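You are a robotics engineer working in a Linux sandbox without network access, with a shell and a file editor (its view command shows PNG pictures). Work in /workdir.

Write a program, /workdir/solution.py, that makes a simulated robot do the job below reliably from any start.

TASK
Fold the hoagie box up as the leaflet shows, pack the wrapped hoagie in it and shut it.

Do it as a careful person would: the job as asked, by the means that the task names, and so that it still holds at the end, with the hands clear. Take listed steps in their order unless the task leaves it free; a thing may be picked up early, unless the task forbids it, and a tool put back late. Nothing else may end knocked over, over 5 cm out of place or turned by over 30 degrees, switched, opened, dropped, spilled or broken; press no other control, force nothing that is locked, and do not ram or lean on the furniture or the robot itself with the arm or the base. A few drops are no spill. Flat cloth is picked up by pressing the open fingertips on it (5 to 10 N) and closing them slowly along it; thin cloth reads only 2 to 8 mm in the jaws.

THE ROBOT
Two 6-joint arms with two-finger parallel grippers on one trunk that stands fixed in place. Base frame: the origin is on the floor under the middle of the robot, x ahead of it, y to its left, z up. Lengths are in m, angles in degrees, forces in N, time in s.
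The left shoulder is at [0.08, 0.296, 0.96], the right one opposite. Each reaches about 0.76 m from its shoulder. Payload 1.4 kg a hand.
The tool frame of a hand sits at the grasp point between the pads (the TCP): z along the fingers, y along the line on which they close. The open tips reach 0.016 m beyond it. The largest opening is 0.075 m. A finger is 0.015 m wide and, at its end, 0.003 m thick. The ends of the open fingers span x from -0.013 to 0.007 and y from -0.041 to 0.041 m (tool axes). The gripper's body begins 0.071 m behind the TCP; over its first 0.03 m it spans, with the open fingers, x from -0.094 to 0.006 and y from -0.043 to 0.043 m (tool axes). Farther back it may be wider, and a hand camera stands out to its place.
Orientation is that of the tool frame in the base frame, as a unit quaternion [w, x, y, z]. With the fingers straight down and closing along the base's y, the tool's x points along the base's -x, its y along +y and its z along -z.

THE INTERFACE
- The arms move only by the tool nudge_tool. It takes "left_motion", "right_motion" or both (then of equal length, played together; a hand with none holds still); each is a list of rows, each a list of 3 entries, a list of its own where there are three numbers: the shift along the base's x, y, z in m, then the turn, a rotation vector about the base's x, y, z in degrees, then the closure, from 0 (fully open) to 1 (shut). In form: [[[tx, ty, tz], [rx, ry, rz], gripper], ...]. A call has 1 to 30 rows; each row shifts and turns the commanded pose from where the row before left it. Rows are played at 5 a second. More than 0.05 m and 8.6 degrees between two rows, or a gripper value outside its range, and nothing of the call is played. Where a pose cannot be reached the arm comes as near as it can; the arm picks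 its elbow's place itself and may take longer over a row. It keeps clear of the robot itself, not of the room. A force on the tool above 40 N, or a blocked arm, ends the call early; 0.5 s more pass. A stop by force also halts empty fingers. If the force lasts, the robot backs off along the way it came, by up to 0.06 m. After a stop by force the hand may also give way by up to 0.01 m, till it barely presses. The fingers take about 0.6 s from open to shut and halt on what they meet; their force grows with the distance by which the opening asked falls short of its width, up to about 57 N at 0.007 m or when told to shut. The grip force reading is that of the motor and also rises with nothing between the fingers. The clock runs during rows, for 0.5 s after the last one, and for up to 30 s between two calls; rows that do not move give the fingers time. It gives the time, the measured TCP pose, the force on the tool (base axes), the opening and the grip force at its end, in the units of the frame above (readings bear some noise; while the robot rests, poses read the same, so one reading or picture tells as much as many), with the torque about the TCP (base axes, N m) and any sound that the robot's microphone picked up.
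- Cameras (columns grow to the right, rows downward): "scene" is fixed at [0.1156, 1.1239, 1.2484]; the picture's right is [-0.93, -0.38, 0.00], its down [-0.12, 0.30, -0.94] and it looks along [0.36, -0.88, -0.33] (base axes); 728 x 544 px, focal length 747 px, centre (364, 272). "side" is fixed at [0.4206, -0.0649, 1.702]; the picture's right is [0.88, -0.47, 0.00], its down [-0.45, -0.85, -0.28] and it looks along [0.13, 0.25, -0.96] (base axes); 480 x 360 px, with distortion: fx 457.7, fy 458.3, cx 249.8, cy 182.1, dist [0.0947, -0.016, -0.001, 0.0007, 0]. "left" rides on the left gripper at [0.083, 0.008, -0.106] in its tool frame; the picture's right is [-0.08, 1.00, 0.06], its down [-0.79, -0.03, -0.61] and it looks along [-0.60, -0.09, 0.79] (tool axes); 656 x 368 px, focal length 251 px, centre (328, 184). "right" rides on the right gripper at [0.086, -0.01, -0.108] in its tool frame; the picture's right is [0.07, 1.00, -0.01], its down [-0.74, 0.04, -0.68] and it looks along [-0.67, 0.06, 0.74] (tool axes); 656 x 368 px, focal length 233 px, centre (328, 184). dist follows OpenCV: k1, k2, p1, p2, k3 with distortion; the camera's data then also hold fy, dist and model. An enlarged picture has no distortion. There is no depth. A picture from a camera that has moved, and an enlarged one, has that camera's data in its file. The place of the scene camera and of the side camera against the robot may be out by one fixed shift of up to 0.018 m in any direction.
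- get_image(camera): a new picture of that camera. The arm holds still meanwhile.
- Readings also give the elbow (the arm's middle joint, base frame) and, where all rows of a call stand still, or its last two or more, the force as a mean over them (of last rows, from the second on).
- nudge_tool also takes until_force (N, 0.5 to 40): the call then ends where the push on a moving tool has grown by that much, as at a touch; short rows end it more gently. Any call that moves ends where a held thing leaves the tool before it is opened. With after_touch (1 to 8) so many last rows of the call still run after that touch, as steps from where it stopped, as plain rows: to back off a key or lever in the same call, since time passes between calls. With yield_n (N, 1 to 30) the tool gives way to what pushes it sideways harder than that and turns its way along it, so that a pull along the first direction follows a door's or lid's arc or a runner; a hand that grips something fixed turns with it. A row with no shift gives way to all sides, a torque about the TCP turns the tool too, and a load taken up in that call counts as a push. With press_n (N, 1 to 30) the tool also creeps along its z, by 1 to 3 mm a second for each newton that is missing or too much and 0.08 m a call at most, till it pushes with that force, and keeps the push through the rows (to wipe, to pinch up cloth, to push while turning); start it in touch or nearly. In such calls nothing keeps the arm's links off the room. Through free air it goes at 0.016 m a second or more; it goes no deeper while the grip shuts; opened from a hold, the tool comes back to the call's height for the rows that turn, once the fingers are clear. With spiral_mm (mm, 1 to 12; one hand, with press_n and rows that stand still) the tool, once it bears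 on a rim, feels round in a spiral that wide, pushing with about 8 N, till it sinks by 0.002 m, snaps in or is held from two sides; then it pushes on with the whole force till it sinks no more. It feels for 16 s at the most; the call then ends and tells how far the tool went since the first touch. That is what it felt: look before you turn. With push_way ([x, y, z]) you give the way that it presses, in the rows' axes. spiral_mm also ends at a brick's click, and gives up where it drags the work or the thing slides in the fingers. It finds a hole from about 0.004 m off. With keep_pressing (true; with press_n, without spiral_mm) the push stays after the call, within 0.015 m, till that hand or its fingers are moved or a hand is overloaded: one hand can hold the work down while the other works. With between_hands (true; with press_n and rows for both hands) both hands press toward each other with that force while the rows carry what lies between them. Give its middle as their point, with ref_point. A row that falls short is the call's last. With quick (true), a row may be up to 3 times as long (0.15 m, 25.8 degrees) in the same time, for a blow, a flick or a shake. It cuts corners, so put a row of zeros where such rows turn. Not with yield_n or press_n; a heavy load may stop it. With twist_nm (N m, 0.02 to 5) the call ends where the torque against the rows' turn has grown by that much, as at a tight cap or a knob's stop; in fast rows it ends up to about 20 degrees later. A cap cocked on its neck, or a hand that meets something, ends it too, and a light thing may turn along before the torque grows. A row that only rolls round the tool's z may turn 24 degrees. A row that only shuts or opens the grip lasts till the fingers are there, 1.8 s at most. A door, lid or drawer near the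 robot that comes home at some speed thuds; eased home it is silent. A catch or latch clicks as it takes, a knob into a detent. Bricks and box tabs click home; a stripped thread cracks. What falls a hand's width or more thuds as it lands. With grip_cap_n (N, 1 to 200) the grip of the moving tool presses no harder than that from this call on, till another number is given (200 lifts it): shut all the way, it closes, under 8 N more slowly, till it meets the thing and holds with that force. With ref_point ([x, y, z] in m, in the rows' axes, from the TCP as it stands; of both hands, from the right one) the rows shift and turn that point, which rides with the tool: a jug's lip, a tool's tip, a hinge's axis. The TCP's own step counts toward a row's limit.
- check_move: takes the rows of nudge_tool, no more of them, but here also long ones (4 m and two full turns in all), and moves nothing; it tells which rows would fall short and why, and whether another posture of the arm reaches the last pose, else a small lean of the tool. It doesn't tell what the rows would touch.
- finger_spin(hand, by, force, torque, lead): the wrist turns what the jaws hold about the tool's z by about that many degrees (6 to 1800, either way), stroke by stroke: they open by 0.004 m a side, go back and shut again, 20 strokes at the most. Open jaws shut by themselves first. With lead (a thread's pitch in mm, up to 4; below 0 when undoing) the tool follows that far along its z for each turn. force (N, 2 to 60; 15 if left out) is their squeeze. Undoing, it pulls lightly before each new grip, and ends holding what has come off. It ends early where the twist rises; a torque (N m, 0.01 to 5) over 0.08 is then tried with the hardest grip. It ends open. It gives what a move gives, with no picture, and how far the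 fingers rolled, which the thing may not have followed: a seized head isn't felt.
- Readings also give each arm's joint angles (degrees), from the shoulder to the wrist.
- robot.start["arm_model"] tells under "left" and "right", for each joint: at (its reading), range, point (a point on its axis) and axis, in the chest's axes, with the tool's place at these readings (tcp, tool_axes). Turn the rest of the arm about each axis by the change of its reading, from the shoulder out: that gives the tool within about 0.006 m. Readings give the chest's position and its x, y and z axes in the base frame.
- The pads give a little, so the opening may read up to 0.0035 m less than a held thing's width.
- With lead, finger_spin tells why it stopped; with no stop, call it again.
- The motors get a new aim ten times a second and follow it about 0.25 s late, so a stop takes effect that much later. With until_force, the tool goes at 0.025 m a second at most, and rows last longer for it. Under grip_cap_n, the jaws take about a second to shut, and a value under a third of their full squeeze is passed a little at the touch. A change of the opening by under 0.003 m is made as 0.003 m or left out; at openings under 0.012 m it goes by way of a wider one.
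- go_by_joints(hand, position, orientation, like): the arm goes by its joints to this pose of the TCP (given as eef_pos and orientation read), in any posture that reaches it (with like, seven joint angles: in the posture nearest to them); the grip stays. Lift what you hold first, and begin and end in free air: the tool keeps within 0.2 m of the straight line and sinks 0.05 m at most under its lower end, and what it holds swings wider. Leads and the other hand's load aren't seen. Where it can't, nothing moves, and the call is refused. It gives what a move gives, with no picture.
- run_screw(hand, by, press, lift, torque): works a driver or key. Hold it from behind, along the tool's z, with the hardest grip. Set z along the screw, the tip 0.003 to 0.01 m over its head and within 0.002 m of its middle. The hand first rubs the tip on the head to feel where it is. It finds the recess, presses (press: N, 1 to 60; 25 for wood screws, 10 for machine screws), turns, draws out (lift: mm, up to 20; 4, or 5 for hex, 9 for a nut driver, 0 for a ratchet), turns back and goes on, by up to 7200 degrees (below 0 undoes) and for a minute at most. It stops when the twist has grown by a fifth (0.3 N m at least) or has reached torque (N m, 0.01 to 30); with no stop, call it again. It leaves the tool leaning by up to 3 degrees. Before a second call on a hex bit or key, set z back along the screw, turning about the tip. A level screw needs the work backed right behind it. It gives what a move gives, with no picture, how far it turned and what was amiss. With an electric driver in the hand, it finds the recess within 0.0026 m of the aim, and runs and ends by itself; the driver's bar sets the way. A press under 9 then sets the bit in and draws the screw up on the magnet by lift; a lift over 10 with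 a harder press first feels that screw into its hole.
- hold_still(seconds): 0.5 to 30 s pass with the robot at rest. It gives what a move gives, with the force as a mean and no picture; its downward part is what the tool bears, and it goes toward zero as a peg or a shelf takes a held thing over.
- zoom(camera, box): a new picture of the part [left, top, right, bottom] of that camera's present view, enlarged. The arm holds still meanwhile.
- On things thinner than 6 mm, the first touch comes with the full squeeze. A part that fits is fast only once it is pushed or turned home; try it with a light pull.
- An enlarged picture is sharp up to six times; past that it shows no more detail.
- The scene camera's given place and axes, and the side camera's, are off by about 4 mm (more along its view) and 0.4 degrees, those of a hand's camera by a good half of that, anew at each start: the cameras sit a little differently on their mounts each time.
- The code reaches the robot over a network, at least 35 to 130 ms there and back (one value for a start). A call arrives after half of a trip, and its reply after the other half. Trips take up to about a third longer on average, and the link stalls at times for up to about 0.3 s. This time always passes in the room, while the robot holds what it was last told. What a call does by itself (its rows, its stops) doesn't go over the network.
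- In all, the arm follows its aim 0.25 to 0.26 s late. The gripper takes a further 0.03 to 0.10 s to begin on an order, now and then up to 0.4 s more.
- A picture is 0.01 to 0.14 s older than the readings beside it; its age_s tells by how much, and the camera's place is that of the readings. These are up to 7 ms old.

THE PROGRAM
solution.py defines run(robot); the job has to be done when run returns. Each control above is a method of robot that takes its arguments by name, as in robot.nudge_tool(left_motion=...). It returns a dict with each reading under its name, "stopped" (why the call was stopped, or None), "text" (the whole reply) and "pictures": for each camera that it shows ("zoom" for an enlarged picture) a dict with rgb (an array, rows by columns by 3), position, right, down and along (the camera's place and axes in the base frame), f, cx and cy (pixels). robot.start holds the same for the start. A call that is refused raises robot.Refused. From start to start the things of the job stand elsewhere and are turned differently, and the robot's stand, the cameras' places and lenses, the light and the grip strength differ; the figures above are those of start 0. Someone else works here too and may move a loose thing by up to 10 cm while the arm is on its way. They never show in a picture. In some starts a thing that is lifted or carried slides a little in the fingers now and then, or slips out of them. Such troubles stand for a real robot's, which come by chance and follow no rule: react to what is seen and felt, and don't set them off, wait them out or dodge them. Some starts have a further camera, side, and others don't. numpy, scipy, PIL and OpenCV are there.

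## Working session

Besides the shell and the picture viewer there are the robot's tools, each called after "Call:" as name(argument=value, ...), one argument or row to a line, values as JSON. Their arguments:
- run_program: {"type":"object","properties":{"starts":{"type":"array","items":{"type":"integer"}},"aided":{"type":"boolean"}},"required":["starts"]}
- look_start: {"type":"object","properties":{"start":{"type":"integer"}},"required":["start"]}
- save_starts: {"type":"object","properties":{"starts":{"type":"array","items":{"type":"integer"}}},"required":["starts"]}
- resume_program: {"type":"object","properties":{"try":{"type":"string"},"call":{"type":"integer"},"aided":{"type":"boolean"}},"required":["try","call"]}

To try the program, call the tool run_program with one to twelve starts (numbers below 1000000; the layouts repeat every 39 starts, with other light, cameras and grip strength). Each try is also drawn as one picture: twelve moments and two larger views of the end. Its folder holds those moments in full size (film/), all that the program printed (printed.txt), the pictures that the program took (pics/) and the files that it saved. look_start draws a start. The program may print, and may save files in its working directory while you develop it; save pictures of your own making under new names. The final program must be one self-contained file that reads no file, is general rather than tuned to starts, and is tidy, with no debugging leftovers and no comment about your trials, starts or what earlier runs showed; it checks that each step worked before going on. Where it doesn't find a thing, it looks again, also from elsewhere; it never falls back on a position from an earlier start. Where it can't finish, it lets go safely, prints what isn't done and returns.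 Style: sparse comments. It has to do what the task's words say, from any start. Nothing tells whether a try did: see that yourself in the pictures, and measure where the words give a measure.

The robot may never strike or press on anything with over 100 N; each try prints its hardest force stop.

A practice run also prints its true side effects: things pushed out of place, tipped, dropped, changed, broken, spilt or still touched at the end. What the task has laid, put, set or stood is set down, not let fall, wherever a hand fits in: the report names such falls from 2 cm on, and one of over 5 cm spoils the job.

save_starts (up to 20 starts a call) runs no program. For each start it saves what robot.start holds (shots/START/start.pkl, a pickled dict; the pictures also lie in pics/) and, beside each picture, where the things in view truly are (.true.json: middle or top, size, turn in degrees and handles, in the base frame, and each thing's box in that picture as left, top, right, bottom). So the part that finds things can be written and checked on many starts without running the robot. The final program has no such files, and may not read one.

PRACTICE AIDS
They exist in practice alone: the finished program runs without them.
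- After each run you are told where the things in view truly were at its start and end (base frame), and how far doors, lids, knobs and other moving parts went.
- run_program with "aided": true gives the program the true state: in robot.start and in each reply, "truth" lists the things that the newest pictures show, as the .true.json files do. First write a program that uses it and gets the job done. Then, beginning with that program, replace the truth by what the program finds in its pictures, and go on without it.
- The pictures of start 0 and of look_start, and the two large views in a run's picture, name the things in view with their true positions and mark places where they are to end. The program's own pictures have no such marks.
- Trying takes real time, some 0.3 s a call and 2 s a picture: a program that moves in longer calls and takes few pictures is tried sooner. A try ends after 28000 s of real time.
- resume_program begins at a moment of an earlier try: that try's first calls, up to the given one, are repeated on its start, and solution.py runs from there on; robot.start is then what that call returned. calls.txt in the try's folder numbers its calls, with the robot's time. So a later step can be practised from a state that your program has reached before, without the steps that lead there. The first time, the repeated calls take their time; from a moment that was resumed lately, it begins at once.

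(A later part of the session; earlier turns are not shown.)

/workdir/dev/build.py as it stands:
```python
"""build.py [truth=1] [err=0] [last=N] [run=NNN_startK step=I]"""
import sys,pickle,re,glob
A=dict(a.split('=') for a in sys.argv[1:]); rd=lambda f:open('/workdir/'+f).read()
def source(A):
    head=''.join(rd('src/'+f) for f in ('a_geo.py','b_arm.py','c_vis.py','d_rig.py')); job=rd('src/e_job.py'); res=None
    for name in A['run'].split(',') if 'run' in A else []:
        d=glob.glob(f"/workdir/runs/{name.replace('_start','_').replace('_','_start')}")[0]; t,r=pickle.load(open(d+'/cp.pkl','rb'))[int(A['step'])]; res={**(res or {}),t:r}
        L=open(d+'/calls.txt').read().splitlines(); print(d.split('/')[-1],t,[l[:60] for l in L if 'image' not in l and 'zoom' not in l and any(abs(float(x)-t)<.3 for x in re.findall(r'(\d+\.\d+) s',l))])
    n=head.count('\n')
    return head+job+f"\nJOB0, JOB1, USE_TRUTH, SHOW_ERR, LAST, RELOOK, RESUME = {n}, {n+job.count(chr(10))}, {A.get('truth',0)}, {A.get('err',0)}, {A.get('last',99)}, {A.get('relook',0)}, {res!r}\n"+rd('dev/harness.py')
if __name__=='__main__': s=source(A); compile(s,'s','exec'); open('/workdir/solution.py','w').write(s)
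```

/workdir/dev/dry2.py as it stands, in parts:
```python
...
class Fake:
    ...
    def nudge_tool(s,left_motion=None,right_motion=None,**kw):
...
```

```bash
cd /workdir && wc runs/100_start183/log.txt && grep -n "STEP\|SHORT\|STOP" runs/100_start183/log.txt | cut -c1-260 | head -50
```

```text
  86  725 4674 runs/100_start183/log.txt
7:    STOP slide_hoagie:129 stopped in row 1 (right hand): the held thing left the tool; the commanded 
12:    STOP take_hoagie:111 stopped in row 1 (right hand): the held thing left the tool; the commanded 
50:    STOP lock_side_wall:542 stopped in row 4 (left hand): the held thing left the tool; the commanded p
51:    STOP lock_side_wall:542 stopped in row 7 (left hand): the held thing left the tool; the commanded p
66:    SHORT start_side_wall:479 right 7 (row 7: the arm would meet the robot's body; short by 0.023 m and 0.0 degrees)
68:    SHORT start_side_wall:479 right 1 (row 1: the arm would meet the robot's body; short by 0.022 m and 1.0 degrees)
70:    SHORT start_side_wall:495 right 6 (row 6: the arm would meet the robot's body; short by 0.003 m and 0.0 degrees)
72:    SHORT start_side_wall:479 right  6 (row 6: the arm would meet the robot's body; short by 0.01 m and 0.0 degrees)
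```

```bash
cd /workdir && sed -n 18,90p runs/100_start183/log.txt | cut -c1-200
```

```text
  #22 125s start_back_wall:258 x=428 y=52 z=2 pit=-1 F=1 B=3 L=4 lw=38
  #23 141s start_back_wall:268 B=15 L=-0 lw=25
  #24 153s fold_back_wall:289 x=425 yaw=-2 B=69 lw=29 rw=7
  #25 179s fold_back_wall:299 B=96 L=-14 lbe=-44 lw=25 rbe=-44 rw=1
[3] folding the front wall
  #26 193s rock_back:336 x=437 y=55 z=24 pit=18 B=82 lbe=-39 rbe=-40
  #27 205s take_front:373 x=443 y=59 z=0 pit=-0 F=89 B=91 lbe=-45 rbe=-35 ERR rbe-10
  #28 213s take_front:382 x=399 y=7 yaw=1 lbe=-35 ERR rbe-10
[4] folding the left back ear
  #29 233s flatten_wing:453 lw=-3 ERR rbe-10
  #30 236s fold_back_ear:583 F=107 B=85 ERR rbe-10
  #31 256s fold_ear:429 B=81 lbe=80 ERR rbe-9 lbe?
  #32 259s fold_back_ear:589 F=90 lbe=84 rw=-1 ERR rbe-9
[5] folding the right back ear
  #33 267s leave_front:395 F=63
  #34 278s take_front:373 F=91 rbe=-41
  #35 280s take_front:385 rbe=-35
  #36 282s fold_back_ear:583 F=107 rbe=-39
  #37 303s fold_ear:429 x=403 y=18 rbe=73
  #38 324s fold_ear:429 rbe=88
  #39 326s fold_back_ear:589 x=393 y=31 F=92
[6] folding the right front ear
  #40 348s fold_ear:429 y=36 rfe=82
[7] folding the left front ear
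  #41 356s leave_front:395 x=376 F=60
  #42 365s take_front:373 y=39 F=91
  #43 370s take_front:382 x=397 y=9
  #44 391s fold_ear:429 lfe=83 ri=3
[8] folding the left side wall
  #45 393s start_side_wall:480 y=3 z=18 roll=5 pit=7 F=85 ro=6 ri=-0
  #46 412s start_side_wall:493 z=0 roll=0 pit=-0 F=89 T=3 lo=36 li=4 ro=1 ri=3 ERR y-3 lt+9
  #47 422s right_back_wall:506 B=93 T=0 lbe=79 lw=3
    STOP lock_side_wall:542 stopped in row 4 (left hand): the held thing left the tool; the commanded p
    STOP lock_side_wall:542 stopped in row 7 (left hand): the held thing left the tool; the commanded p
  #48 456s lock_side_wall:546 lfe=90 lbe=90 lo=90 lt=77 li=102
    HEARD lock_side_wall:554 click, click
  #49 465s lock_side_wall:557 lt=80 li=99
[9] folding the right side wall
  #50 473s leave_front:395 ri=-0
  #52 485s take_front:385 x=391 y=7
  #53 487s start_side_wall:480 x=388 z=42 roll=-8 pit=3 ERR z-7
  #54 495s start_side_wall:496 x=363 y=31 z=0 roll=-0 pit=-0 rw=-4
  #55 501s start_side_wall:480 z=46 roll=-9 pit=3 ERR z-10
  #56 520s start_side_wall:496 x=334 y=57 z=0 roll=-0 pit=-0
  #57 525s start_side_wall:480 z=48 roll=-11 pit=3 ERR x+3 y+3 z-14 roll+3 yaw+2
  #58 544s start_side_wall:496 x=304 y=86 z=-0 roll=0 pit=-0
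  #59 550s start_side_wall:480 z=49 roll=-12 pit=3 rw=-2 ERR x+3 z-16 roll+3 yaw+2
  #60 569s start_side_wall:496 x=270 y=112 z=-0 roll=0 pit=-0 yaw=4
    SHORT start_side_wall:479 right 7 (row 7: the arm would meet the robot's body; short by 0.023 m and 0.0 degrees)
  #61 575s start_side_wall:480 z=53 roll=-13 pit=3 ERR y+7 z-36 roll+14
    SHORT start_side_wall:479 right 1 (row 1: the arm would meet the robot's body; short by 0.022 m and 1.0 degrees)
  #62 589s start_side_wall:480 x=267 y=116 z=61 roll=-16 ERR z-19 roll+4 yaw+2 L-4
    SHORT start_side_wall:495 right 6 (row 6: the arm would meet the robot's body; short by 0.003 m and 0.0 degrees)
  #63 606s start_side_wall:496 z=57 ERR z-15 roll+3 L-5
    SHORT start_side_wall:479 right  6 (row 6: the arm would meet the robot's body; short by 0.01 m and 0.0 degrees)
    RAISE start_side_wall:480 the box was lost from sight
  #64 621s start_side_wall:480 x=308 y=82 z=119 roll=-32 pit=-3 ri=2 ERR x-42 y+35 z-77 roll+20 pit+4 L-5
  #65 645s perform:897 x=334 y=89 z=0 roll=-0 pit=-0
  #66 659s take_front:366  F?
  #67 670s take_front:366  F?
  #68 681s take_front:366  F?
  #69 692s take_front:366  F?
    RAISE take_front:368 the front wall could not be pinched
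  #71 712s take_front:366  F?
  #72 724s take_front:366  F?
  #73 735s take_front:366  F?
  #74 746s take_front:366  F?
    RAISE take_front:368 the front wall could not be pinched
FAILED [9] the front wall could not be pinched 746s
```

```bash
cd /workdir && grep -h "start_side_wall" runs/09[2-9]*/log.txt runs/100*/log.txt | grep "roll=-" | grep -v "roll=-0" | cut -c1-120 | head -50; cat dev/lk.py dev/tr.py
```

```text
  #48 409s start_side_wall:474 x=408 z=23 roll=-5
  #50 443s start_side_wall:474 x=402 y=12 z=24 roll=-5 pit=3 rw=-3
  #48 404s start_side_wall:474 x=385 y=13 z=23 roll=-6 pit=3
  #48 438s start_side_wall:474 x=409 y=8 z=23 roll=-5 pit=3
  #50 444s start_side_wall:474 y=14 z=19 roll=-6 pit=3 rw=4
  #48 449s start_side_wall:474 y=5 z=23 roll=-5 pit=3 rbe=84 rw=-4
  #50 448s start_side_wall:474 y=15 z=24 roll=-6 pit=3 rw=-3
  #50 427s start_side_wall:474 x=391 z=25 roll=-6 pit=3
  #48 418s start_side_wall:474 x=394 y=14 z=24 roll=-6 pit=3
  #50 428s start_side_wall:474 y=12 z=24 roll=-6 T=0
  #48 419s start_side_wall:474 x=397 y=8 z=22 roll=-6 pit=3 rw=-4
  #50 437s start_side_wall:474 x=406 y=7 z=23 roll=-6 pit=3 T=-5
  #49 426s start_side_wall:480 x=394 y=3 z=23 roll=-6 rbe=84
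  #51 441s start_side_wall:480 x=390 y=12 z=20 roll=-5 pit=4
  #49 448s start_side_wall:480 x=394 y=4 z=23 roll=-6 pit=3
  #50 441s start_side_wall:480 x=395 y=9 z=23 roll=-6 pit=3
  #53 487s start_side_wall:480 x=388 z=42 roll=-8 pit=3 ERR z-7
  #55 501s start_side_wall:480 z=46 roll=-9 pit=3 ERR z-10
  #57 525s start_side_wall:480 z=48 roll=-11 pit=3 ERR x+3 y+3 z-14 roll+3 yaw+2
  #59 550s start_side_wall:480 z=49 roll=-12 pit=3 rw=-2 ERR x+3 z-16 roll+3 yaw+2
  #61 575s start_side_wall:480 z=53 roll=-13 pit=3 ERR y+7 z-36 roll+14
  #62 589s start_side_wall:480 x=267 y=116 z=61 roll=-16 ERR z-19 roll+4 yaw+2 L-4
  #64 621s start_side_wall:480 x=308 y=82 z=119 roll=-32 pit=-3 ri=2 ERR x-42 y+35 z-77 roll+20 pit+4 L-5
  #61 495s start_side_wall:480 x=389 y=6 z=23 roll=-5 pit=3
  #55 480s start_side_wall:480 x=395 z=25 roll=-7
  #49 450s start_side_wall:480 x=401 z=21 roll=-6
  #51 465s start_side_wall:480 x=397 z=24 roll=-6 pit=3 rw=-3
  #49 428s start_side_wall:480 y=14 z=25 roll=-6 pit=3
  #55 462s start_side_wall:480 x=396 y=8 z=21 roll=-6 pit=3
  #49 439s start_side_wall:480 x=395 y=10 z=20 roll=-5 pit=3
"""lk.py RUN n1 n2.. [cams=012] [w=480] [o=t|e|n]: recorded looks, with the true (green) or estimated (red) outline"""
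import sys,glob,pickle; sys.path.insert(0,'/workdir/dev'); ARGS=sys.argv[1:]; sys.argv=sys.argv[:1]
import build; from mont import mont
exec(compile(build.source({}).replace("open('log.txt', 'w')","sys.stdout").split('class Spy')[0],'s','exec'))
def looks(run):
    out=[]
    with open(glob.glob(f'/workdir/runs/{run.replace("_","_start")}*')[0]+'/looks.pkl' if '_' not in run else f'/workdir/runs/{run.replace("_","_start")}/looks.pkl','rb') as f:
        while f.peek(1): out.append(pickle.load(f))
    return out
def unpack(p,mean):
    rgb=cv2.imdecode(p['jpg'],1)[...,::-1]
    v=View('scene',dict(rgb=rgb,f=1,cx=0,cy=0,position=[0,0,0],right=[1,0,0],down=[0,1,0],along=[0,0,1]),None,np.zeros(15),np.zeros((1,4)))
    vars(v).update({k:a for k,a in p.items() if k!='jpg'}); v.adjust(mean[ERRORS[v.name]]); return v
def overlay(v,*states):
    im=np.ascontiguousarray((255*(v.rgb[...,::-1]/255.)**.75).astype(np.uint8))
    for st,c in states:
        if st is not None:
            for p in Edges(v,st[:N_BOX]).pixels: cv2.circle(im,tuple(int(round(a)) for a in p),1,c,-1)
    return im
if __name__=='__main__':
    O=dict(a.split('=') for a in ARGS if '=' in a); ims=[]; lab=[]; cams=O.get('cams','012')
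    for a in ARGS:
        if '=' in a: continue
        if '_' in a: L=looks(a); continue
        r=L[int(a)]
        for c in cams:
            v=unpack(r['views'][int(c)%len(r['views'])],r['mean']); o=O.get('o','n')
            ims.append(overlay(v,*[(r[k],col) for k,col in (('truth',(0,255,0)),('est',(0,0,255))) if k[0] in o and r['kind']=='box'])); lab.append(f"{a} {v.name}")
    mont(ims,'/workdir/view/m.png',int(O.get('cols',len(cams))),int(O.get('w',480)),lab)
"""tr.py RUN t0 t1 [l|r|lr] keys: fingertips in box axes after each call; key X gives the box's true place"""
import sys; A=sys.argv[1:]; sys.argv=sys.argv[:1]; sys.path.insert(0,'/workdir/dev')
from lk import *
T=pickle.load(open(f"/workdir/runs/{A[0].replace('_','_start')}/trace.pkl",'rb')); keys=A[4].split(',') if len(A)>4 else []
for step,w,r,mean,table in T:
    if float(A[1])<=r['t']<=float(A[2]):
        g=Rig.__new__(Rig); g.mean,g.table,g.reading,g.gap=mean,table,r,{1:0,-1:0}; tr={t['name'].replace('hoagie box ',''):t for t in r.get('truth',[])}
        b=tr.get('hoagie box'); X=[np.r_[np.array(b['centre'])*1000,b['yaw']+90,b.get('tilt',0)]] if b and 'X' in keys else []
        print(f"{r['t']:.0f} {w.split(':')[-1]}",*[f"{g.at(s).p} g{g.opening(s):.0f}" for s in HAND if HAND[s][0] in A[3]],*[f"{v[1]}={tr[v[0]]['now']:.0f}" for v in TN.values() if v[1] in keys and v[0] in tr],*X)
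```

```bash
cd /workdir && python dev/lk.py 100_183 53 66 && python dev/tr.py 100_183 484 497 r ro,ri
```

```text
485 384 [-24 202 127] g0 ro=0 ri=-0
487 479 [-29 285 45] g52 ro=0 ri=-0
490 484 [-18 223 64] g52 ro=13 ri=8
490 484 [-18 219 68] g52 ro=14 ri=9
492 485 [-19 218 68] g0 ro=7 ri=4
495 495 [-31 285 54] g52 ro=0 ri=1
```

View /workdir/view/m.png

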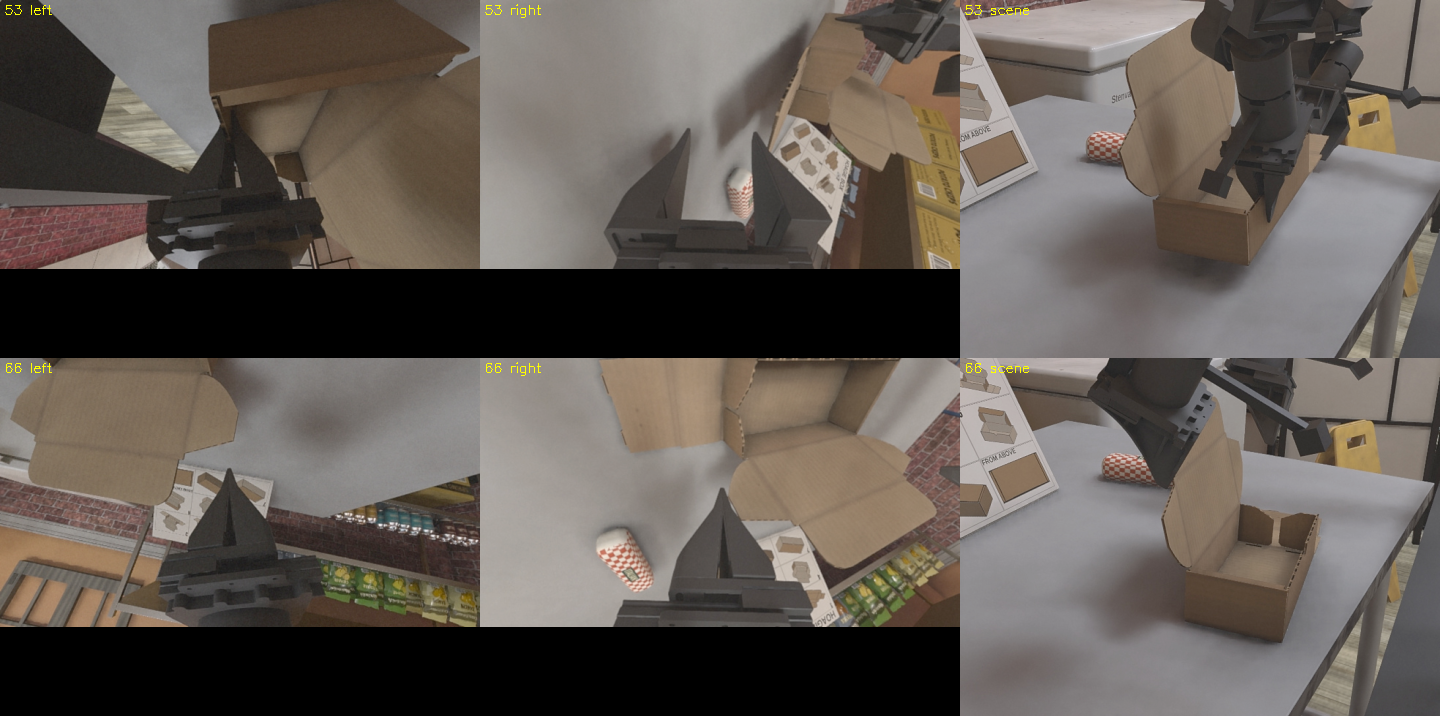

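```bash
cd /workdir && python dev/tr.py 100_183 472 497 l F; echo; python dev/tr.py 100_176 428 455 l F; grep -A4 "^\[9" runs/100_start176/log.txt
```

```text
473 394 [-25 202 129] g0
476 357 [-57 66 96] g36 F=89
478 358 [-53 46 41] g36 F=89
479 358 [-53 45 38] g36 F=89
482 359 [-54 45 36] g3 F=89
485 384 [-60 52 22] g3 F=89
487 479 [-53 49 61] g3 F=89
490 484 [-51 52 60] g3 F=89
490 484 [-51 53 60] g3 F=89
492 485 [-51 52 60] g3 F=89
495 495 [-79 71 19] g3 F=91

428 394 [-29 202 130] g0
432 357 [-59 66 94] g36 F=89
434 358 [-56 44 40] g36 F=89
434 358 [-56 46 35] g36 F=89
436 359 [-55 46 36] g2 F=89
439 384 [-57 47 33] g2 F=89
441 479 [-54 52 55] g2 F=89
444 484 [-49 47 55] g2 F=89
445 484 [-49 47 55] g2 F=89
446 485 [-50 48 56] g2 F=86
448 486 [-59 40 39] g2 F=89
450 487 [-62 42 34] g2 F=90
452 488 [-63 43 33] g2 F=91
[9] folding the right side wall
  #48 428s leave_front:395 ri=-0
  #49 436s take_front:373 x=396
  #51 441s start_side_wall:480 x=390 y=12 z=20 roll=-5 pit=4
  #52 458s start_side_wall:493 x=384 z=0 roll=-0 pit=0 B=90 ro=37 ri=5
```

```bash
cd /workdir && python dev/tr.py 100_183 645 672 l F; python - <<'E'
import pickle,numpy as np
T=pickle.load(open('/workdir/runs/100_start183/trace.pkl','rb'))
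for step,w,r,mean,table in T:
    if 478<r['t']<497 or 645<r['t']<672: print(round(r['t']),w,r['left_opening'],r['left_gripper_force'],r['left_contact_force'])
E
```

```text
651 357 [-16 26 141] g36 F=89
652 358 [-14 5 85] g36 F=89
654 358 [-27 17 68] g36 F=89
654 359 [-27 17 69] g0 F=89
656 364 [-17 30 146] g36 F=89
659 365 [71 162 173] g0
662 357 [-16 27 142] g36 F=89
664 358 [-13 5 85] g36 F=89
665 358 [-27 16 68] g36 F=89
666 359 [-27 16 69] g0 F=89
667 364 [-18 30 147] g36 F=89
670 365 [73 161 173] g0
479 take_front:358 0.0359 0.2 [-0.7, 0.1, 2.2]
482 take_front:359 0.0029 8.0 [-0.6, 0.3, 0.5]
485 take_front:384 0.0029 7.9 [1.5, -3.2, 10.1]
487 start_side_wall:479 0.0029 7.5 [0.2, 0.5, -0.7]
490 start_side_wall:484 0.0029 7.5 [-0.1, 0.4, -1.0]
490 start_side_wall:484 0.0029 7.8 [1.1, 0.2, -0.5]
492 start_side_wall:485 0.0029 7.9 [-0.4, 0.3, -0.8]
495 start_side_wall:495 0.003 9.1 [-1.3, -0.2, 14.1]
651 take_front:357 0.0359 0.1 [-0.2, 0.0, 0.5]
652 take_front:358 0.0359 0.1 [0.1, 0.1, 1.4]
654 take_front:358 0.0359 0.0 [0.3, -1.2, 0.3]
654 take_front:359 0.0 46.4 [-0.4, 0.3, -0.6]
656 take_front:364 0.0359 0.0 [0.6, -0.8, -1.9]
659 take_front:365 0.0 46.0 [-0.9, -0.3, -0.9]
662 take_front:357 0.0359 0.0 [-2.1, 0.5, -0.6]
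664 take_front:358 0.0359 0.1 [-0.4, 1.2, -0.1]
665 take_front:358 0.0359 0.0 [1.1, -0.4, -0.7]
666 take_front:359 0.0 46.4 [0.2, -0.2, -0.2]
667 take_front:364 0.0359 0.0 [0.2, -0.5, -0.6]
670 take_front:365 0.0 46.2 [-2.2, -1.0, -1.6]
```

```bash
cd /workdir && python dev/tr.py 100_183 568 646 lr; python - <<'E'
import pickle,numpy as np
T=pickle.load(open('/workdir/runs/100_start183/trace.pkl','rb'))
for step,w,r,mean,table in T:
    if 568<r['t']<622: print(round(r['t'],1),w,{k:v for k,v in r.items() if isinstance(v,str)})
E
grep -n "go_by" -B2 -A2 runs/100_start183/calls.txt | cut -c1-150; cat src/b_arm.py
```

```text
569 495 [-87 79 17] g3 [-31 286 54] g52
574 479 [-51 48 60] g3 [-28 274 63] g52
588 479 [-51 52 67] g3 [-24 276 63] g52
603 484 [-51 55 67] g3 [-19 217 88] g52
604 484 [-51 55 67] g3 [-17 216 90] g52
605 485 [-51 55 67] g3 [-16 215 91] g0
606 495 [-56 53 60] g3 [-27 272 61] g52
620 479 [-12 12 104] g3 [-25 267 60] g52
636 884 [29 -27 154] g31 [-27 273 62] g75
638 886 [23 68 232] g31 [-27 273 62] g75
641 887 [142 159 173] g0 [-27 273 62] g75
642 886 [141 158 173] g0 [-39 368 138] g75
645 887 [141 159 173] g0 [99 213 131] g0
568.6 start_side_wall:495 {}
574.0 start_side_wall:479 {'right hand out of reach, approached as far as the arm can': "row 7 (row 7: the arm would meet the robot's body; short by 0.023 m and 0.0 degrees)"}
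588.3 start_side_wall:479 {'right hand out of reach, approached as far as the arm can': "row 1 (row 1: the arm would meet the robot's body; short by 0.022 m and 1.0 degrees)"}
602.8 start_side_wall:484 {}
603.6 start_side_wall:484 {}
604.7 start_side_wall:485 {}
606.5 start_side_wall:495 {'right hand out of reach, approached as far as the arm can': "row 6 (row 6: the arm would meet the robot's body; short by 0.003 m and 0.0 degrees)"}
620.5 start_side_wall:479 {'right hand out of reach, approached as far as the arm can': "row 6 (row 6: the arm would meet the robot's body; short by 0.01 m and 0.0 degrees)"}
432-432 568.8 s zoom
433-433 574.0 s nudge_tool
434:434 574.7 s go_by_joints
435-435 574.8 s get_image
436-436 574.8 s get_image
437-437 574.9 s zoom
438-438 588.3 s nudge_tool
439:439 589.0 s go_by_joints
440-440 589.1 s get_image
441-441 589.1 s get_image
--
449-449 606.7 s zoom
450-450 620.5 s nudge_tool
451:451 621.3 s go_by_joints
452-452 621.4 s get_image
453-453 621.4 s get_image


# ---------------------------------------------------------------- the arms
# Poses are those of the fingertips.

STIFFNESS = vec(80, 80, 80, 10, 10, 10) * 1000 / 57.3
FINGER = np.array([(-1, 2, -4, 8), (-4, 3, -15, 11), (-9, 5, -28, 17), (-17, 8, -44, 25),
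                   (-12, 11, -64, 24), (-45, 11, -64, 25), (-78, 11, -72, 22)], float)
PALM = np.array([(x, y, -98, 27) for x in (-12, -45, -78) for y in (-28, 0, 28)]
                + [(-44, 0, -h, 38) for h in (130, 165, 200)]
                + [(10, 0, -128, 16), (35, 0, -128, 16), (87, 0, -120, 32)], float)


def arm_axes(side, tip, R):
    """A point on the axis of each joint, and the axes."""
    z = R[:, 2]
    wrist, foot = tip - 182 * z - 44 * R[:, 0], vec(60, 300 * side, 960)
    out = unit((wrist - foot) * [1, 1, 0])
    n = vec(-out[1], out[0], 0)
    link = unit(z - n * (z @ n))
    shoulder, knuckle = foot + 20 * out, wrist - 74 * link
    span = knuckle - shoulder
    far = np.clip(np.linalg.norm(span), 30, 515)
    rise = np.arctan2(span[2], span @ out) + np.arccos((264 ** 2 + far ** 2 - 252.3 ** 2) / (528 * far))
    elbow = shoulder + 264 * (out * np.cos(rise) + UP * np.sin(rise))
    return np.array([foot, shoulder, elbow, knuckle, wrist, wrist]), np.array([UP, n, n, n, np.cross(n, link), z])


def bent(side, tip, R, angles):
    """The pose after the joints have turned on by these angles."""
    for point, axis, angle in list(zip(*arm_axes(side, tip, R), angles))[::-1]:
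        turn = rot(axis * angle)
        tip, R = point + turn @ (tip - point), turn @ R
    return tip, R


def loaded(side, tip, R, force):
    """The aim at which the soft arm, held at this pose, pushes with this force."""
    points, axes = arm_axes(side, tip, R)
    return bent(side, tip, R, np.cross(axes, tip - points) @ force / STIFFNESS)


def angle_about(axis, a, b):
    return np.degrees(np.arctan2(np.cross(a, b) @ axis, a @ b))


def reachable(side, tip, R):
    """The orientation nearest to R in which the arm gets to the tip."""
    for _ in range(90):
        (_, shoulder, elbow, knuckle, wrist, _), axes = arm_axes(side, tip, R)
        pitch = angle_about(axes[3], knuckle - elbow, wrist - knuckle) - 13.8
        roll = angle_about(axes[5], axes[4], R[:, 0])
        if np.linalg.norm(knuckle - shoulder) > 508 or pitch > 85:
            R = rot(-axes[3]) @ R
        elif pitch < -85:
            R = rot(axes[3]) @ R
        elif abs(roll) > 115:
            R = rot(-np.sign(roll) * axes[5]) @ R
        else:
            break
    return R


def arm_spheres(side, tip, R, gap):
    finger = FINGER + [0, gap / 2, 0, 0]
    hand = np.vstack([finger, finger * [1, -1, 1, 1], PALM])
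    hand[:, :3] = hand[:, :3] @ R.T + tip
    points = arm_axes(side, tip, R)[0]
    links = np.vstack([np.linspace(a, b, n) for a, b, n in zip(points[1:], points[2:], (7, 7, 3))])
    return np.vstack([hand, np.c_[links, np.full(len(links), 50)]])
```

```bash
cd /workdir && grep -h SHORT runs/*/log.txt | sed 's/.*(row/(row/; s/[0-9.]\+/N/g' | sort | uniq -c | sort -rn | head; grep -h "STOP" runs/*/log.txt | sed 's/.*hand)//; s/[0-9.]\+/N/g' | cut -c1-30| sort | uniq -c | sort -rn | head -5; sed -n 1,45p runs/100_start181/log.txt | cut -c1-170
```

```text
     40 (row N: the arm would meet the other arm; short by N m and N degrees)
     38 (row N: the arm would meet the robot's body; short by N m and N degrees)
      8 (row N: joint N at its end (N is at the shoulder); short by N m and N degrees)
      6 (row N: the arm can't take that pose from this posture; short by N m and N degrees)
      1 (row N: the arm is stretched; short by N m and N degrees)
      1     SHORT start_side_wall:N left   the arm can't take that pose from this posture; short by N m and N degrees)
      1     SHORT push_lid_down:N right  N: joint N at its end (N is at the shoulder); short by N m and N degrees)
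      1     SHORT draw_lid:N left   N: joint N at its end (N is at the shoulder); short by N m and N degrees)
    308 : the held thing left the tool
     10 : the force on the tool passed
      3 : the arm was blocked (arm nea
      1 : the arm was blocked; the com
      1 : the arm was blocked (hand on
[0] finding the box
  #0 8s survey:39 x=433 y=141
[1] moving the hoagie aside
  #9 hoagie [610 -100 163] err [-2 -3 0 0]
  #10 hoagie [612 -100 162] err [-1 -3 0 -0]
  #11 hoagie [611 -98 163] err [-1 -1 0 -0]
  #12 hoagie [618 -191 10] err [4 -1 0 -0]
[2] folding the back wall
  #15 69s drag:172 x=381 y=72
  #17 78s drag:172 x=373 y=64
  #18 87s take_blank:212 x=353 y=57 z=17 pit=-21 yaw=-8 F=-3 ERR z+5
  #19 99s start_back_wall:258 x=430 y=62 z=4 pit=-2 yaw=-2 F=1 B=4 L=5 lw=49 rw=-4
  #20 115s start_back_wall:268 z=0 B=19 L=-1 lw=27 rw=0
  #21 127s fold_back_wall:289 B=70
  #22 154s fold_back_wall:299 x=427 B=96 L=-14 lbe=-44 rbe=-44
[3] folding the front wall
  #23 168s rock_back:336 x=436 y=68 z=25 pit=18 B=82 lbe=-39 lo=3 rbe=-39
    STOP take_front:371 stopped in row 7 (right hand): the force on the tool passed its limit at 40
    RAISE take_front:371 stopped in row 7 (right hand): the force on the tool passed its limit 
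  #24 190s perform:897 x=475 y=73 z=0 pit=-0 yaw=1 F=37 B=89 lbe=-35 lo=0 rbe=-35 ERR z+12 pit+7 F-12 B+6 rbe-7
  #25 201s take_front:373 x=477 F=89 ERR rbe-7
  #26 208s take_front:382 x=400 y=8 ERR y-3 rbe-7
[4] folding the left back ear
  #27 226s flatten_wing:453 lw=-3 ERR rbe-8
  #28 229s fold_back_ear:583 F=107 ERR rbe-8
  #29 250s fold_ear:429 B=83 lbe=80 ERR rbe-8 lbe?
  #30 253s fold_back_ear:589 F=89 ERR rbe-7
[5] folding the right back ear
  #31 261s leave_front:395 F=63
  #32 271s take_front:373 F=91 rbe=-41
  #34 276s fold_back_ear:583 F=106
  #35 297s fold_ear:429 B=80 rbe=80 rbe?
  #36 299s fold_back_ear:589 F=89 rbe=83
[6] folding the right front ear
  #37 320s fold_ear:429 rfe=82
[7] folding the left front ear
  #38 328s leave_front:395 F=63
  #39 337s take_front:373 F=90
  #41 358s fold_ear:429 lfe=83
[8] folding the left side wall
  #42 361s start_side_wall:480 y=0 z=17 roll=5 pit=7 F=85 ro=5
  #43 378s start_side_wall:493 x=397 y=4 z=0 roll=0 pit=0 yaw=-2 F=88 lo=40 li=4 ro=1 ERR T+7 lt+7
  #44 388s right_back_wall:506 B=93 T=8 lw=3
    STOP lock_side_wall:540 stopped in row 1 (left hand): the held thing left the tool; the commanded p
  #45 412s lock_side_wall:546 T=4 lfe=90 lbe=90 lo=90 lt=79 li=101 rw=-3
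```

```bash
cd /workdir && python dev/tr.py 100_181 168 206 r F,X; echo; python dev/tr.py 100_176 160 200 r F,X | grep -E " 3(5|6|7)[0-9] "; python - <<'E'
import pickle,numpy as np,glob
for d in sorted(glob.glob('/workdir/runs/100*')+glob.glob('/workdir/runs/093*')):
  T=pickle.load(open(d+'/trace.pkl','rb'))
  print(d[-12:],[ (w.split(':')[1],np.round(r['right_contact_force']).astype(int).tolist()) for step,w,r,mean,table in T if step==3 and w.startswith('take_front')][-7:-2][:5])
E
```

```text
170 357 [-118 68 97] g66 F=1 [441 72 762 -1 18]
171 358 [-83 47 57] g66 F=1 [441 72 762 -1 18]
172 358 [-83 45 53] g66 F=1 [441 72 762 -1 18]
173 359 [-74 41 62] g3 F=30 [445 74 755 -1 16]
179 345 [-75 41 63] g3 F=29 [444 74 754 -1 17]
181 371 [-46 39 44] g3 F=75 [457 76 740 -1 2]
182 884 [-47 39 43] g30 F=38 [479 77 737 2 0]
184 886 [-47 39 43] g30 F=38 [479 77 737 2 0]
186 887 [-47 39 43] g30 F=38 [479 77 737 2 0]
187 886 [-60 110 134] g30 F=37 [479 77 737 2 0]
190 887 [-30 203 127] g0 F=37 [479 77 737 2 0]
195 357 [-124 68 81] g66 F=37 [479 77 737 2 0]
197 358 [-90 49 36] g66 F=37 [479 77 737 2 0]
198 358 [-82 44 39] g66 F=37 [479 77 737 2 0]
199 359 [-79 44 42] g2 F=49 [484 78 738 3 0]
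201 371 [-50 46 50] g2 F=89 [482 77 737 3 0]
203 379 [-55 43 52] g2 F=88 [482 77 737 3 0]
205 380 [-132 97 53] g2 F=86 [412 16 738 1 1]
206 380 [-139 100 52] g2 F=86 [406 12 738 1 0]

184 357 [-123 66 91] g66 F=1 [443 62 766 1 17]
186 358 [-87 44 48] g66 F=1 [443 62 765 1 17]
187 358 [-84 45 49] g66 F=1 [443 62 765 1 17]
188 359 [-76 42 57] g2 F=33 [445 63 758 1 12]
196 371 [-50 41 39] g2 F=89 [448 66 743 1 0]
198 379 [-54 42 42] g2 F=89 [448 66 743 1 0]
/093_start79 [('353', [0, 0, 0]), ('365', [-4, -3, 10]), ('373', [-2, -1, 1]), ('374', [2, 2, 0]), ('374', [2, 1, 1])]
/093_start81 [('353', [1, 0, 2]), ('365', [-4, -3, 11]), ('373', [-3, -2, 1]), ('374', [2, 2, 0]), ('374', [2, 1, 2])]
/093_start83 [('353', [0, 0, 2]), ('365', [0, 1, 10]), ('373', [3, 3, 1]), ('374', [1, 2, 1]), ('374', [3, 2, 0])]
/093_start84 [('353', [0, 0, 1]), ('365', [-3, -5, 12]), ('373', [-2, -2, 1]), ('374', [3, 2, 1]), ('374', [2, 2, 1])]
/093_start85 [('353', [0, 0, 1]), ('365', [-2, -1, 9]), ('373', [-2, -1, 2]), ('374', [2, 2, 1]), ('374', [2, 1, 0])]
/093_start87 [('353', [0, 0, 1]), ('365', [-4, -4, 9]), ('373', [0, -1, 1]), ('374', [3, 4, 1]), ('374', [2, 2, 1])]
/093_start88 [('352', [-1, -1, 0]), ('353', [1, 0, 2]), ('365', [-2, -3, 9]), ('373', [2, 2, 1]), ('374', [2, 2, 2])]
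/093_start89 [('352', [0, 0, 0]), ('353', [0, 0, 2]), ('365', [-2, -4, 9]), ('373', [-2, -2, 1]), ('374', [1, 2, 0])]
/093_start91 [('353', [0, 0, 1]), ('365', [-4, -2, 8]), ('373', [-4, -2, 1]), ('374', [2, 2, 2]), ('374', [2, 2, 1])]
/093_start92 [('352', [-1, -1, 2]), ('353', [0, 0, 2]), ('365', [-3, -3, 8]), ('373', [4, 3, 2]), ('374', [4, 3, 0])]
/093_start94 [('353', [1, 0, 2]), ('365', [-2, -1, 11]), ('373', [0, 0, 1]), ('374', [2, 2, 1]), ('374', [2, 0, 2])]
/093_start95 [('353', [1, -1, 1]), ('365', [-2, -1, 9]), ('373', [0, 0, 1]), ('374', [1, 2, 1]), ('374', [1, 2, 1])]
100_start176 [('358', [-1, 0, 0]), ('359', [0, 0, 2]), ('371', [-3, -3, 11]), ('379', [0, -1, 1]), ('380', [2, 3, 0])]
100_start180 [('359', [0, 0, 3]), ('371', [-3, -4, 10]), ('379', [2, 2, 1]), ('380', [1, 2, 0]), ('380', [1, 1, 1])]
100_start181 [('358', [0, -1, 0]), ('359', [0, 0, 0]), ('371', [-3, 0, 14]), ('379', [1, 0, 1]), ('380', [3, 1, 2])]
100_start183 [('359', [0, -1, 3]), ('371', [0, 1, 11]), ('379', [1, 0, 3]), ('380', [2, 3, 0]), ('380', [2, 2, 0])]
100_start184 [('359', [1, 0, 1]), ('371', [-1, 1, 10]), ('379', [0, -2, 2]), ('380', [2, 2, 0]), ('380', [3, 3, 1])]
100_start187 [('359', [1, 1, 2]), ('371', [-2, 0, 8]), ('379', [-3, -1, 0]), ('380', [3, 1, 2]), ('380', [3, 2, 1])]
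100_start188 [('359', [1, 1, 2]), ('371', [-4, -2, 10]), ('379', [2, 0, 0]), ('380', [3, 3, 1]), ('380', [3, 2, 0])]
100_start189 [('359', [0, 1, 1]), ('371', [-3, -3, 10]), ('379', [-3, -3, 0]), ('380', [3, 2, 0]), ('380', [2, 2, 1])]
100_start190 [('359', [0, -1, 1]), ('371', [-1, -2, 9]), ('379', [-2, -1, 2]), ('380', [3, 3, -1]), ('380', [0, 2, 2])]
100_start192 [('359', [0, 0, 2]), ('371', [-2, -2, 10]), ('379', [2, 3, 0]), ('380', [1, 2, 1]), ('380', [3, 3, 0])]
100_start193 [('359', [0, 0, 1]), ('371', [-1, 0, 7]), ('379', [4, 3, 1]), ('380', [3, 2, 1]), ('380', [1, 2, 2])]
```

```bash
cd /workdir && python - <<'E'
import pickle,numpy as np,glob
T=pickle.load(open('/workdir/runs/100_start181/trace.pkl','rb'))
for step,w,r,mean,table in T:
    if 178<r['t']<183: print(w,r['stopped'],r['right_contact_force'],r['right_moment'],r['right_joint angles'],r['right_gripper_force'])
T=pickle.load(open('/workdir/runs/100_start176/trace.pkl','rb'))
for step,w,r,mean,table in T:
    if w in('take_front:371','take_front:359') and step==3: print(w,r['right_joint angles'])
s=pickle.load(open('/workdir/shots/0/start.pkl','rb'))
print([ (j['range']) for j in s['arm_model']['right']['joints']] if 'joints' in s['arm_model']['right'] else s['arm_model']['right'].keys())
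E
ls runs/100_start181; grep -h "force on the tool" runs/*/log.txt | cut -c1-60
```

```text
stop_rocking:345 None [-0.7, -0.2, 1.8] [-0.02, -0.26, -0.05] [58.5, 31.3, 0.0, 123.5, -15.0, 110.0, -46.3] 57.8
take_front:371 stopped in row 7 (right hand): the force on the tool passed its limit at 40 N (the readings are from after the stop); the commanded pose is now the measured one [0.8, 1.7, 1.4] [-0.14, -0.19, -0.04] [45.0, 40.6, 0.0, 94.6, 23.7, 81.6, -45.2] 58.3
let_go:884 None [1.1, 1.2, 0.1] [-0.04, -0.06, 0.03] [45.0, 40.6, 0.0, 94.7, 23.7, 81.2, -45.1] 0.1
take_front:359 [59.4, 26.9, 0.0, 130.6, -22.5, 109.7, -46.8]
take_front:371 [42.1, 42.6, 0.0, 87.6, 34.3, 72.8, -47.0]
dict_keys(['at', 'range', 'point', 'axis', 'slides', 'tcp', 'tool_axes'])
calls.txt
cp.pkl
film
film.png
log.txt
looks.pkl
pics
printed.txt
solution.py
trace.pkl
   STOP stopped in row 3 (left hand): the force on the tool 
   STOP stopped in row 15 (left hand): the force on the tool
   STOP stopped in row 24 (left hand): the force on the tool
   STOP stopped in row 3 (left hand): the force on the tool 
   STOP stopped in row 3 (left hand): the force on the tool 
    STOP take_blank:204 stopped in row 8 (left hand): the fo
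FAILED [2] stopped in row 8 (left hand): the force on the to
    STOP take_front:313 stopped in row 1 (right hand): the f
FAILED [5] stopped in row 1 (right hand): the force on the t
    STOP take_hoagie:104 stopped in row 6 (right hand): the 
    RAISE take_hoagie:104 stopped in row 6 (right hand): the
    STOP take_front:371 stopped in row 7 (right hand): the f
    RAISE take_front:371 stopped in row 7 (right hand): the 
    STOP bring_back:603 stopped in row 19 (right hand): the 
    RAISE bring_back:603 stopped in row 19 (right hand): the
```

```bash
cd /workdir && cat runs/101_start18{1,3,8}/log.txt | grep -v "hoagie \[" | cut -c1-220 | head -60; python - <<'E'
import pickle,glob,re,collections
c=collections.Counter()
for d in glob.glob('/workdir/runs/*/trace.pkl'):
    try: T=pickle.load(open(d,'rb')) or []
    except Exception: continue
    for t in T:
        for k,v in t[2].items():
            if 'out of reach' in k: c[re.sub(r'[\d.]+','N',v)[:70]]+=1
print(c)
E
```

```text
[0] finding the box
  #0 8s survey:39 x=433 y=141
[1] test
X 50 60.5/0.1 56.7/0.1 53.7/0.3 48.9/2.3 w48.9/1.9 49.1/2.0
    STOP perform:899 stopped in row 1 (right hand): the held thing left the tool; the commanded 
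X 49 60.2/0.1 56.2/0.1 52.1/0.2 48.6/2.5 w48.6/2.5 48.6/2.8 lift 48.6/1.9 tilt 4 z 15 along 2
X 48 58.6/0.2 54.8/0.5 51.0/1.6 47.5/3.6 w47.5/3.4 47.5/3.3
    STOP perform:899 stopped in row 1 (right hand): the held thing left the tool; the commanded 
X 47 57.5/0.0 53.7/0.9 50.0/2.0 46.7/3.8 w46.7/4.6 46.7/3.7 lift 46.7/4.2 tilt 2 z 18 along 2
X 46 56.7/0.1 52.9/1.4 48.3/2.5 46.2/4.4 w46.2/5.0 46.2/4.6
    STOP perform:899 stopped in row 1 (right hand): the held thing left the tool; the commanded 
X 45 56.2/0.0 51.8/1.5 48.3/2.9 45.4/5.9 w45.4/5.5 45.4/5.6 lift 45.4/6.0 tilt 1 z 22 along 2
    STOP perform:899 stopped in row 1 (right hand): the held thing left the tool; the commanded 
    STOP perform:899 stopped in row 1 (right hand): the held thing left the tool; the commanded 
    STOP perform:899 stopped in row 1 (right hand): the held thing left the tool; the commanded 
X 44 55.4/0.4 50.0/2.0 47.5/3.9 44.0/7.9 w44.0/7.9 44.0/7.7
    STOP perform:899 stopped in row 1 (right hand): the held thing left the tool; the commanded 
X 43 54.0/0.6 49.4/2.6 46.2/5.1 43.7/8.7 w43.7/8.6 43.7/8.9
    STOP perform:899 stopped in row 1 (right hand): the held thing left the tool; the commanded 
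X 42 52.9/0.5 48.3/2.8 45.4/6.0 42.9/10.3 w42.9/9.6 42.9/9.3
X 41 52.1/0.8 46.7/3.5 44.8/6.4 41.6/10.0 w41.3/10.2 41.3/10.0
ALL DONE 154s
[0] finding the box
  #0 8s survey:39 x=376 y=135 yaw=-14
[1] test
X 50 61.0/0.1 57.0/0.1 53.0/0.8 49.6/2.3 w49.6/2.5 49.6/1.7
X 49 60.4/0.1 56.4/0.1 52.6/0.5 48.1/3.4 w48.1/2.9 48.1/2.9 lift 48.1/2.7 tilt 1 z 24 along 2
    STOP perform:899 stopped in row 1 (right hand): the held thing left the tool; the commanded 
X 48 59.1/0.5 55.3/0.1 51.5/1.5 47.1/3.8 w47.1/3.7 47.1/4.1
    STOP perform:899 stopped in row 1 (right hand): the held thing left the tool; the commanded 
X 47 58.1/0.2 54.1/0.2 49.6/2.3 47.1/4.1 w47.1/3.5 47.1/4.2 lift 47.1/3.4 tilt 7 z 15 along 2
    STOP perform:899 stopped in row 1 (right hand): the held thing left the tool; the commanded 
X 46 57.2/0.2 53.6/0.8 49.8/2.2 45.8/5.4 w45.8/6.0 45.8/6.3
X 45 55.7/0.0 51.9/0.9 47.3/3.7 45.4/5.9 w45.4/6.0 45.4/6.3 lift 45.4/5.9 tilt 7 z 15 along 2
    STOP perform:899 stopped in row 1 (right hand): the held thing left the tool; the commanded 
    STOP perform:899 stopped in row 1 (right hand): the held thing left the tool; the commanded 
X 44 55.5/0.9 49.8/2.2 47.3/3.5 44.6/4.8 w44.6/5.2 44.6/4.7
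    STOP perform:899 stopped in row 1 (right hand): the held thing left the tool; the commanded 
X 43 53.8/0.4 50.0/0.8 45.4/3.7 43.5/6.1 w43.5/6.1 43.5/6.9
    STOP perform:899 stopped in row 1 (right hand): the held thing left the tool; the commanded 
    STOP perform:899 stopped in row 1 (right hand): the held thing left the tool; the commanded 
X 42 52.6/0.5 48.8/1.1 44.6/4.7 42.2/9.2 w42.2/9.0 42.2/9.2
    STOP perform:899 stopped in row 1 (right hand): the held thing left the tool; the commanded 
    STOP perform:899 stopped in row 1 (right hand): the held thing left the tool; the commanded 
X 41 52.2/0.0 46.5/2.5 44.5/4.2 41.0/2.6 w41.0/2.3 41.0/2.1
ALL DONE 161s
[0] finding the box
  #0 8s survey:39 x=390 y=114 yaw=-10
[1] test
X 50 61.0/0.0 57.0/0.1 51.7/0.6 50.2/2.6 w50.2/2.3 50.2/1.8
    STOP perform:899 stopped in row 1 (right hand): the held thing left the tool; the commanded 
    STOP perform:899 stopped in row 1 (right hand): the held thing left the tool; the commanded 
X 49 60.1/0.1 56.2/0.0 52.3/1.0 48.8/3.3 w48.8/3.0 48.8/2.5 lift 48.8/2.1 tilt 4 z 18 along 2
    STOP perform:899 stopped in row 1 (right hand): the held thing left the tool; the commanded 
    STOP perform:899 stopped in row 1 (right hand): the held thing left the tool; the commanded 
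X 48 58.8/0.1 54.8/0.0 51.2/1.7 47.9/3.3 w47.9/3.5 47.9/2.8
    STOP perform:899 stopped in row 1 (right hand): the held thing left the tool; the commanded 
X 47 57.8/0.0 54.1/1.0 49.4/2.7 47.3/4.1 w47.3/4.2 47.3/3.9 lift 47.3/3.9 tilt 12 z 5 along 2
X 46 57.4/0.0 52.7/0.8 49.3/3.2 46.3/5.2 w46.3/5.2 46.3/5.5
    STOP perform:899 stopped in row 1 (right hand): the held thing left the tool; the commanded 
Counter({'row N (row N: the arm would meet the other arm; short by N m and N deg': 36, "row N (row N: the arm would meet the robot's body; short by N m and N ": 26, 'row N (row N: joint N at its end (N is at the shoulder); short by N m ': 2, "row N (row N: the arm can't take that pose from this posture; short by": 1, 'row N (row N: the arm is stretched; short by N m and N degrees)': 1})
```

```bash
cd /workdir && cat > solution.py <<'E'
def run(robot):
    def show(tag, r):
        print(tag, r['t'], r['left_eef_pos'], r['right_eef_pos'], r['stopped'], {k[:5]: v for k, v in r.items() if 'out of' in k})
    show('start', {**robot.start, 'stopped': None})
    z = [0, 0, 0]
    show('far', robot.nudge_tool(right_motion=[[[.04, 0, 0], z, 0]] * 9 + [[[-.04, 0, 0], z, 0]] * 9, left_motion=[[[0, 0, .005], z, 0]] * 18))
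    show('still', robot.nudge_tool(right_motion=[[z, z, 0]], left_motion=[[z, z, 0]]))
    show('back', robot.nudge_tool(right_motion=[[[-.04, 0, 0], z, 0]] * 3, left_motion=[[z, z, 0]] * 3))
    show('roll', robot.nudge_tool(right_motion=[[z, [0, 0, -20], 0]] * 8 + [[z, [0, 0, 20], 0]] * 8, left_motion=[[[0, 0, -.005], z, 0]] * 16))
    show('still', robot.nudge_tool(right_motion=[[z, z, 0]], left_motion=[[z, z, 0]]))
    raise SystemExit('probe only')
E
```

```text
(no output)
```

Call:
run_program(
  starts=[183],
  aided=true,
)

```text
start 183: the program crashed; ended at 6 s after 5 calls; force stops 0; side effects: none; picture: runs/102_start183/film.png
truly, at the start (base frame, m): hoagie box middle [0.378, 0.136, 0.747], turned -104.0 degrees; wrapped hoagie middle [0.544, -0.124, 0.768], turned -41.0 degrees; hoagie box inside top [0.382, 0.135, 0.749], turned -104.0 degrees; hoagie box front wall middle [0.298, 0.156, 0.747], turned to -0.0 degrees (shut 90.0, open 0.0); hoagie box left front ear middle [0.331, 0.287, 0.747], turned to -0.0 degrees (shut 90.0, open 0.0); hoagie box left outer wall middle [0.413, 0.279, 0.747], turned to -0.0 degrees (shut 90.0, open 0.0); hoagie box left wall top middle [0.421, 0.311, 0.747], turned to 0.0 degrees (shut 90.0, open 0.0); hoagie box back wall middle [0.459, 0.116, 0.747], turned to -0.0 degrees (shut 90.0, open 0.0); hoagie box left back ear middle [0.49, 0.248, 0.747], turned to 0.0 degrees (shut 90.0, open 0.0); hoagie box left inner wall middle [0.429, 0.344, 0.747], turned to 0.0 degrees (shut 90.0, open 0.0); hoagie box right front ear middle [0.267, 0.024, 0.747], turned to -0.0 degrees (shut 90.0, open 0.0); hoagie box right outer wall middle [0.343, -0.006, 0.747], turned to 0.0 degrees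 (shut 90.0, open 0.0); hoagie box lid middle [0.538, 0.097, 0.747], turned to -0.0 degrees (shut 90.0, open 0.0); hoagie box left lid wing middle [0.568, 0.22, 0.747], turned to 0.0 degrees (shut 90.0, open 0.0); hoagie box right back ear middle [0.425, -0.015, 0.747], turned to 0.0 degrees (shut 90.0, open 0.0); hoagie box right wall top middle [0.335, -0.039, 0.747], turned to 0.0 degrees (shut 90.0, open 0.0)
truly, at the end (base frame, m): hoagie box middle [0.378, 0.136, 0.747], turned -104.0 degrees; wrapped hoagie middle [0.544, -0.124, 0.768], turned -41.0 degrees; hoagie box inside top [0.382, 0.135, 0.749], turned -104.0 degrees; hoagie box front wall middle [0.298, 0.156, 0.747], turned to -0.0 degrees (shut 90.0, open 0.0); hoagie box left front ear middle [0.331, 0.287, 0.747], turned to -0.0 degrees (shut 90.0, open 0.0); hoagie box left outer wall middle [0.413, 0.279, 0.747], turned to -0.0 degrees (shut 90.0, open 0.0); hoagie box left wall top middle [0.421, 0.311, 0.747], turned to 0.0 degrees (shut 90.0, open 0.0); hoagie box back wall middle [0.459, 0.116, 0.747], turned to -0.0 degrees (shut 90.0, open 0.0); hoagie box left back ear middle [0.49, 0.248, 0.747], turned to 0.0 degrees (shut 90.0, open 0.0); hoagie box left inner wall middle [0.429, 0.344, 0.747], turned to 0.0 degrees (shut 90.0, open 0.0); hoagie box right front ear middle [0.267, 0.024, 0.747], turned to -0.0 degrees (shut 90.0, open 0.0); hoagie box right outer wall middle [0.343, -0.006, 0.747], turned to 0.0 degrees (shut 90.0, open 0.0); hoagie box lid middle [0.538, 0.097, 0.747], turned to -0.0 degrees (shut 90.0, open 0.0); hoagie box left lid wing middle [0.568, 0.22, 0.747], turned to 0.0 degrees (shut 90.0, open 0.0); hoagie box right back ear middle [0.425, -0.015, 0.747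], turned to 0.0 degrees (shut 90.0, open 0.0); hoagie box right wall top middle [0.335, -0.039, 0.747], turned to 0.0 degrees (shut 90.0, open 0.0)
truly, parts that move: hoagie box front wall turns from 90 (shut) to 0 (open) degrees: -0 at the start, -0 to -0 on the way, -0 at the end; hoagie box left front ear turns from 90 (shut) to 0 (open) degrees: -0 at the start, -0 to -0 on the way, -0 at the end; hoagie box left outer wall turns from 90 (shut) to 0 (open) degrees: -0 at the start, -0 to -0 on the way, -0 at the end; hoagie box left wall top turns from 90 (shut) to 0 (open) degrees: 0 at the start, 0 to 0 on the way, 0 at the end; hoagie box back wall turns from 90 (shut) to 0 (open) degrees: -0 at the start, -0 to -0 on the way, -0 at the end; hoagie box left back ear turns from 90 (shut) to 0 (open) degrees: 0 at the start, 0 to 0 on the way, 0 at the end; hoagie box left inner wall turns from 90 (shut) to 0 (open) degrees: 0 at the start, 0 to 0 on the way, 0 at the end; hoagie box right front ear turns from 90 (shut) to 0 (open) degrees: -0 at the start, -0 to -0 on the way, -0 at the end
start 0.0 [0.3406, 0.2, 0.9566] [0.2847, -0.4261, 0.9533] None {}
far 1.6 [0.3401, 0.2001, 0.9797] [0.4642, -0.4271, 0.9504] None {'right': 'row 5 (row 5: joint 4 at its end (1 is at the shoulder); short by 0.025 m and 0.0 degrees)'}
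still 2.3 [0.3403, 0.2001, 0.9796] [0.4645, -0.4273, 0.9509] None {}
back 3.5 [0.3402, 0.1999, 0.9796] [0.3407, -0.423, 0.9522] None {}
roll 5.6 [0.3403, 0.2003, 0.9438] [0.3381, -0.4276, 0.9514] None {'right': 'row 8 (row 8: joint 6 at its end (1 is at the shoulder); short by 0.001 m and 10.0 degrees)'}
still 6.4 [0.3402, 0.2002, 0.9438] [0.3381, -0.4278, 0.9515] None {}
probe only
```

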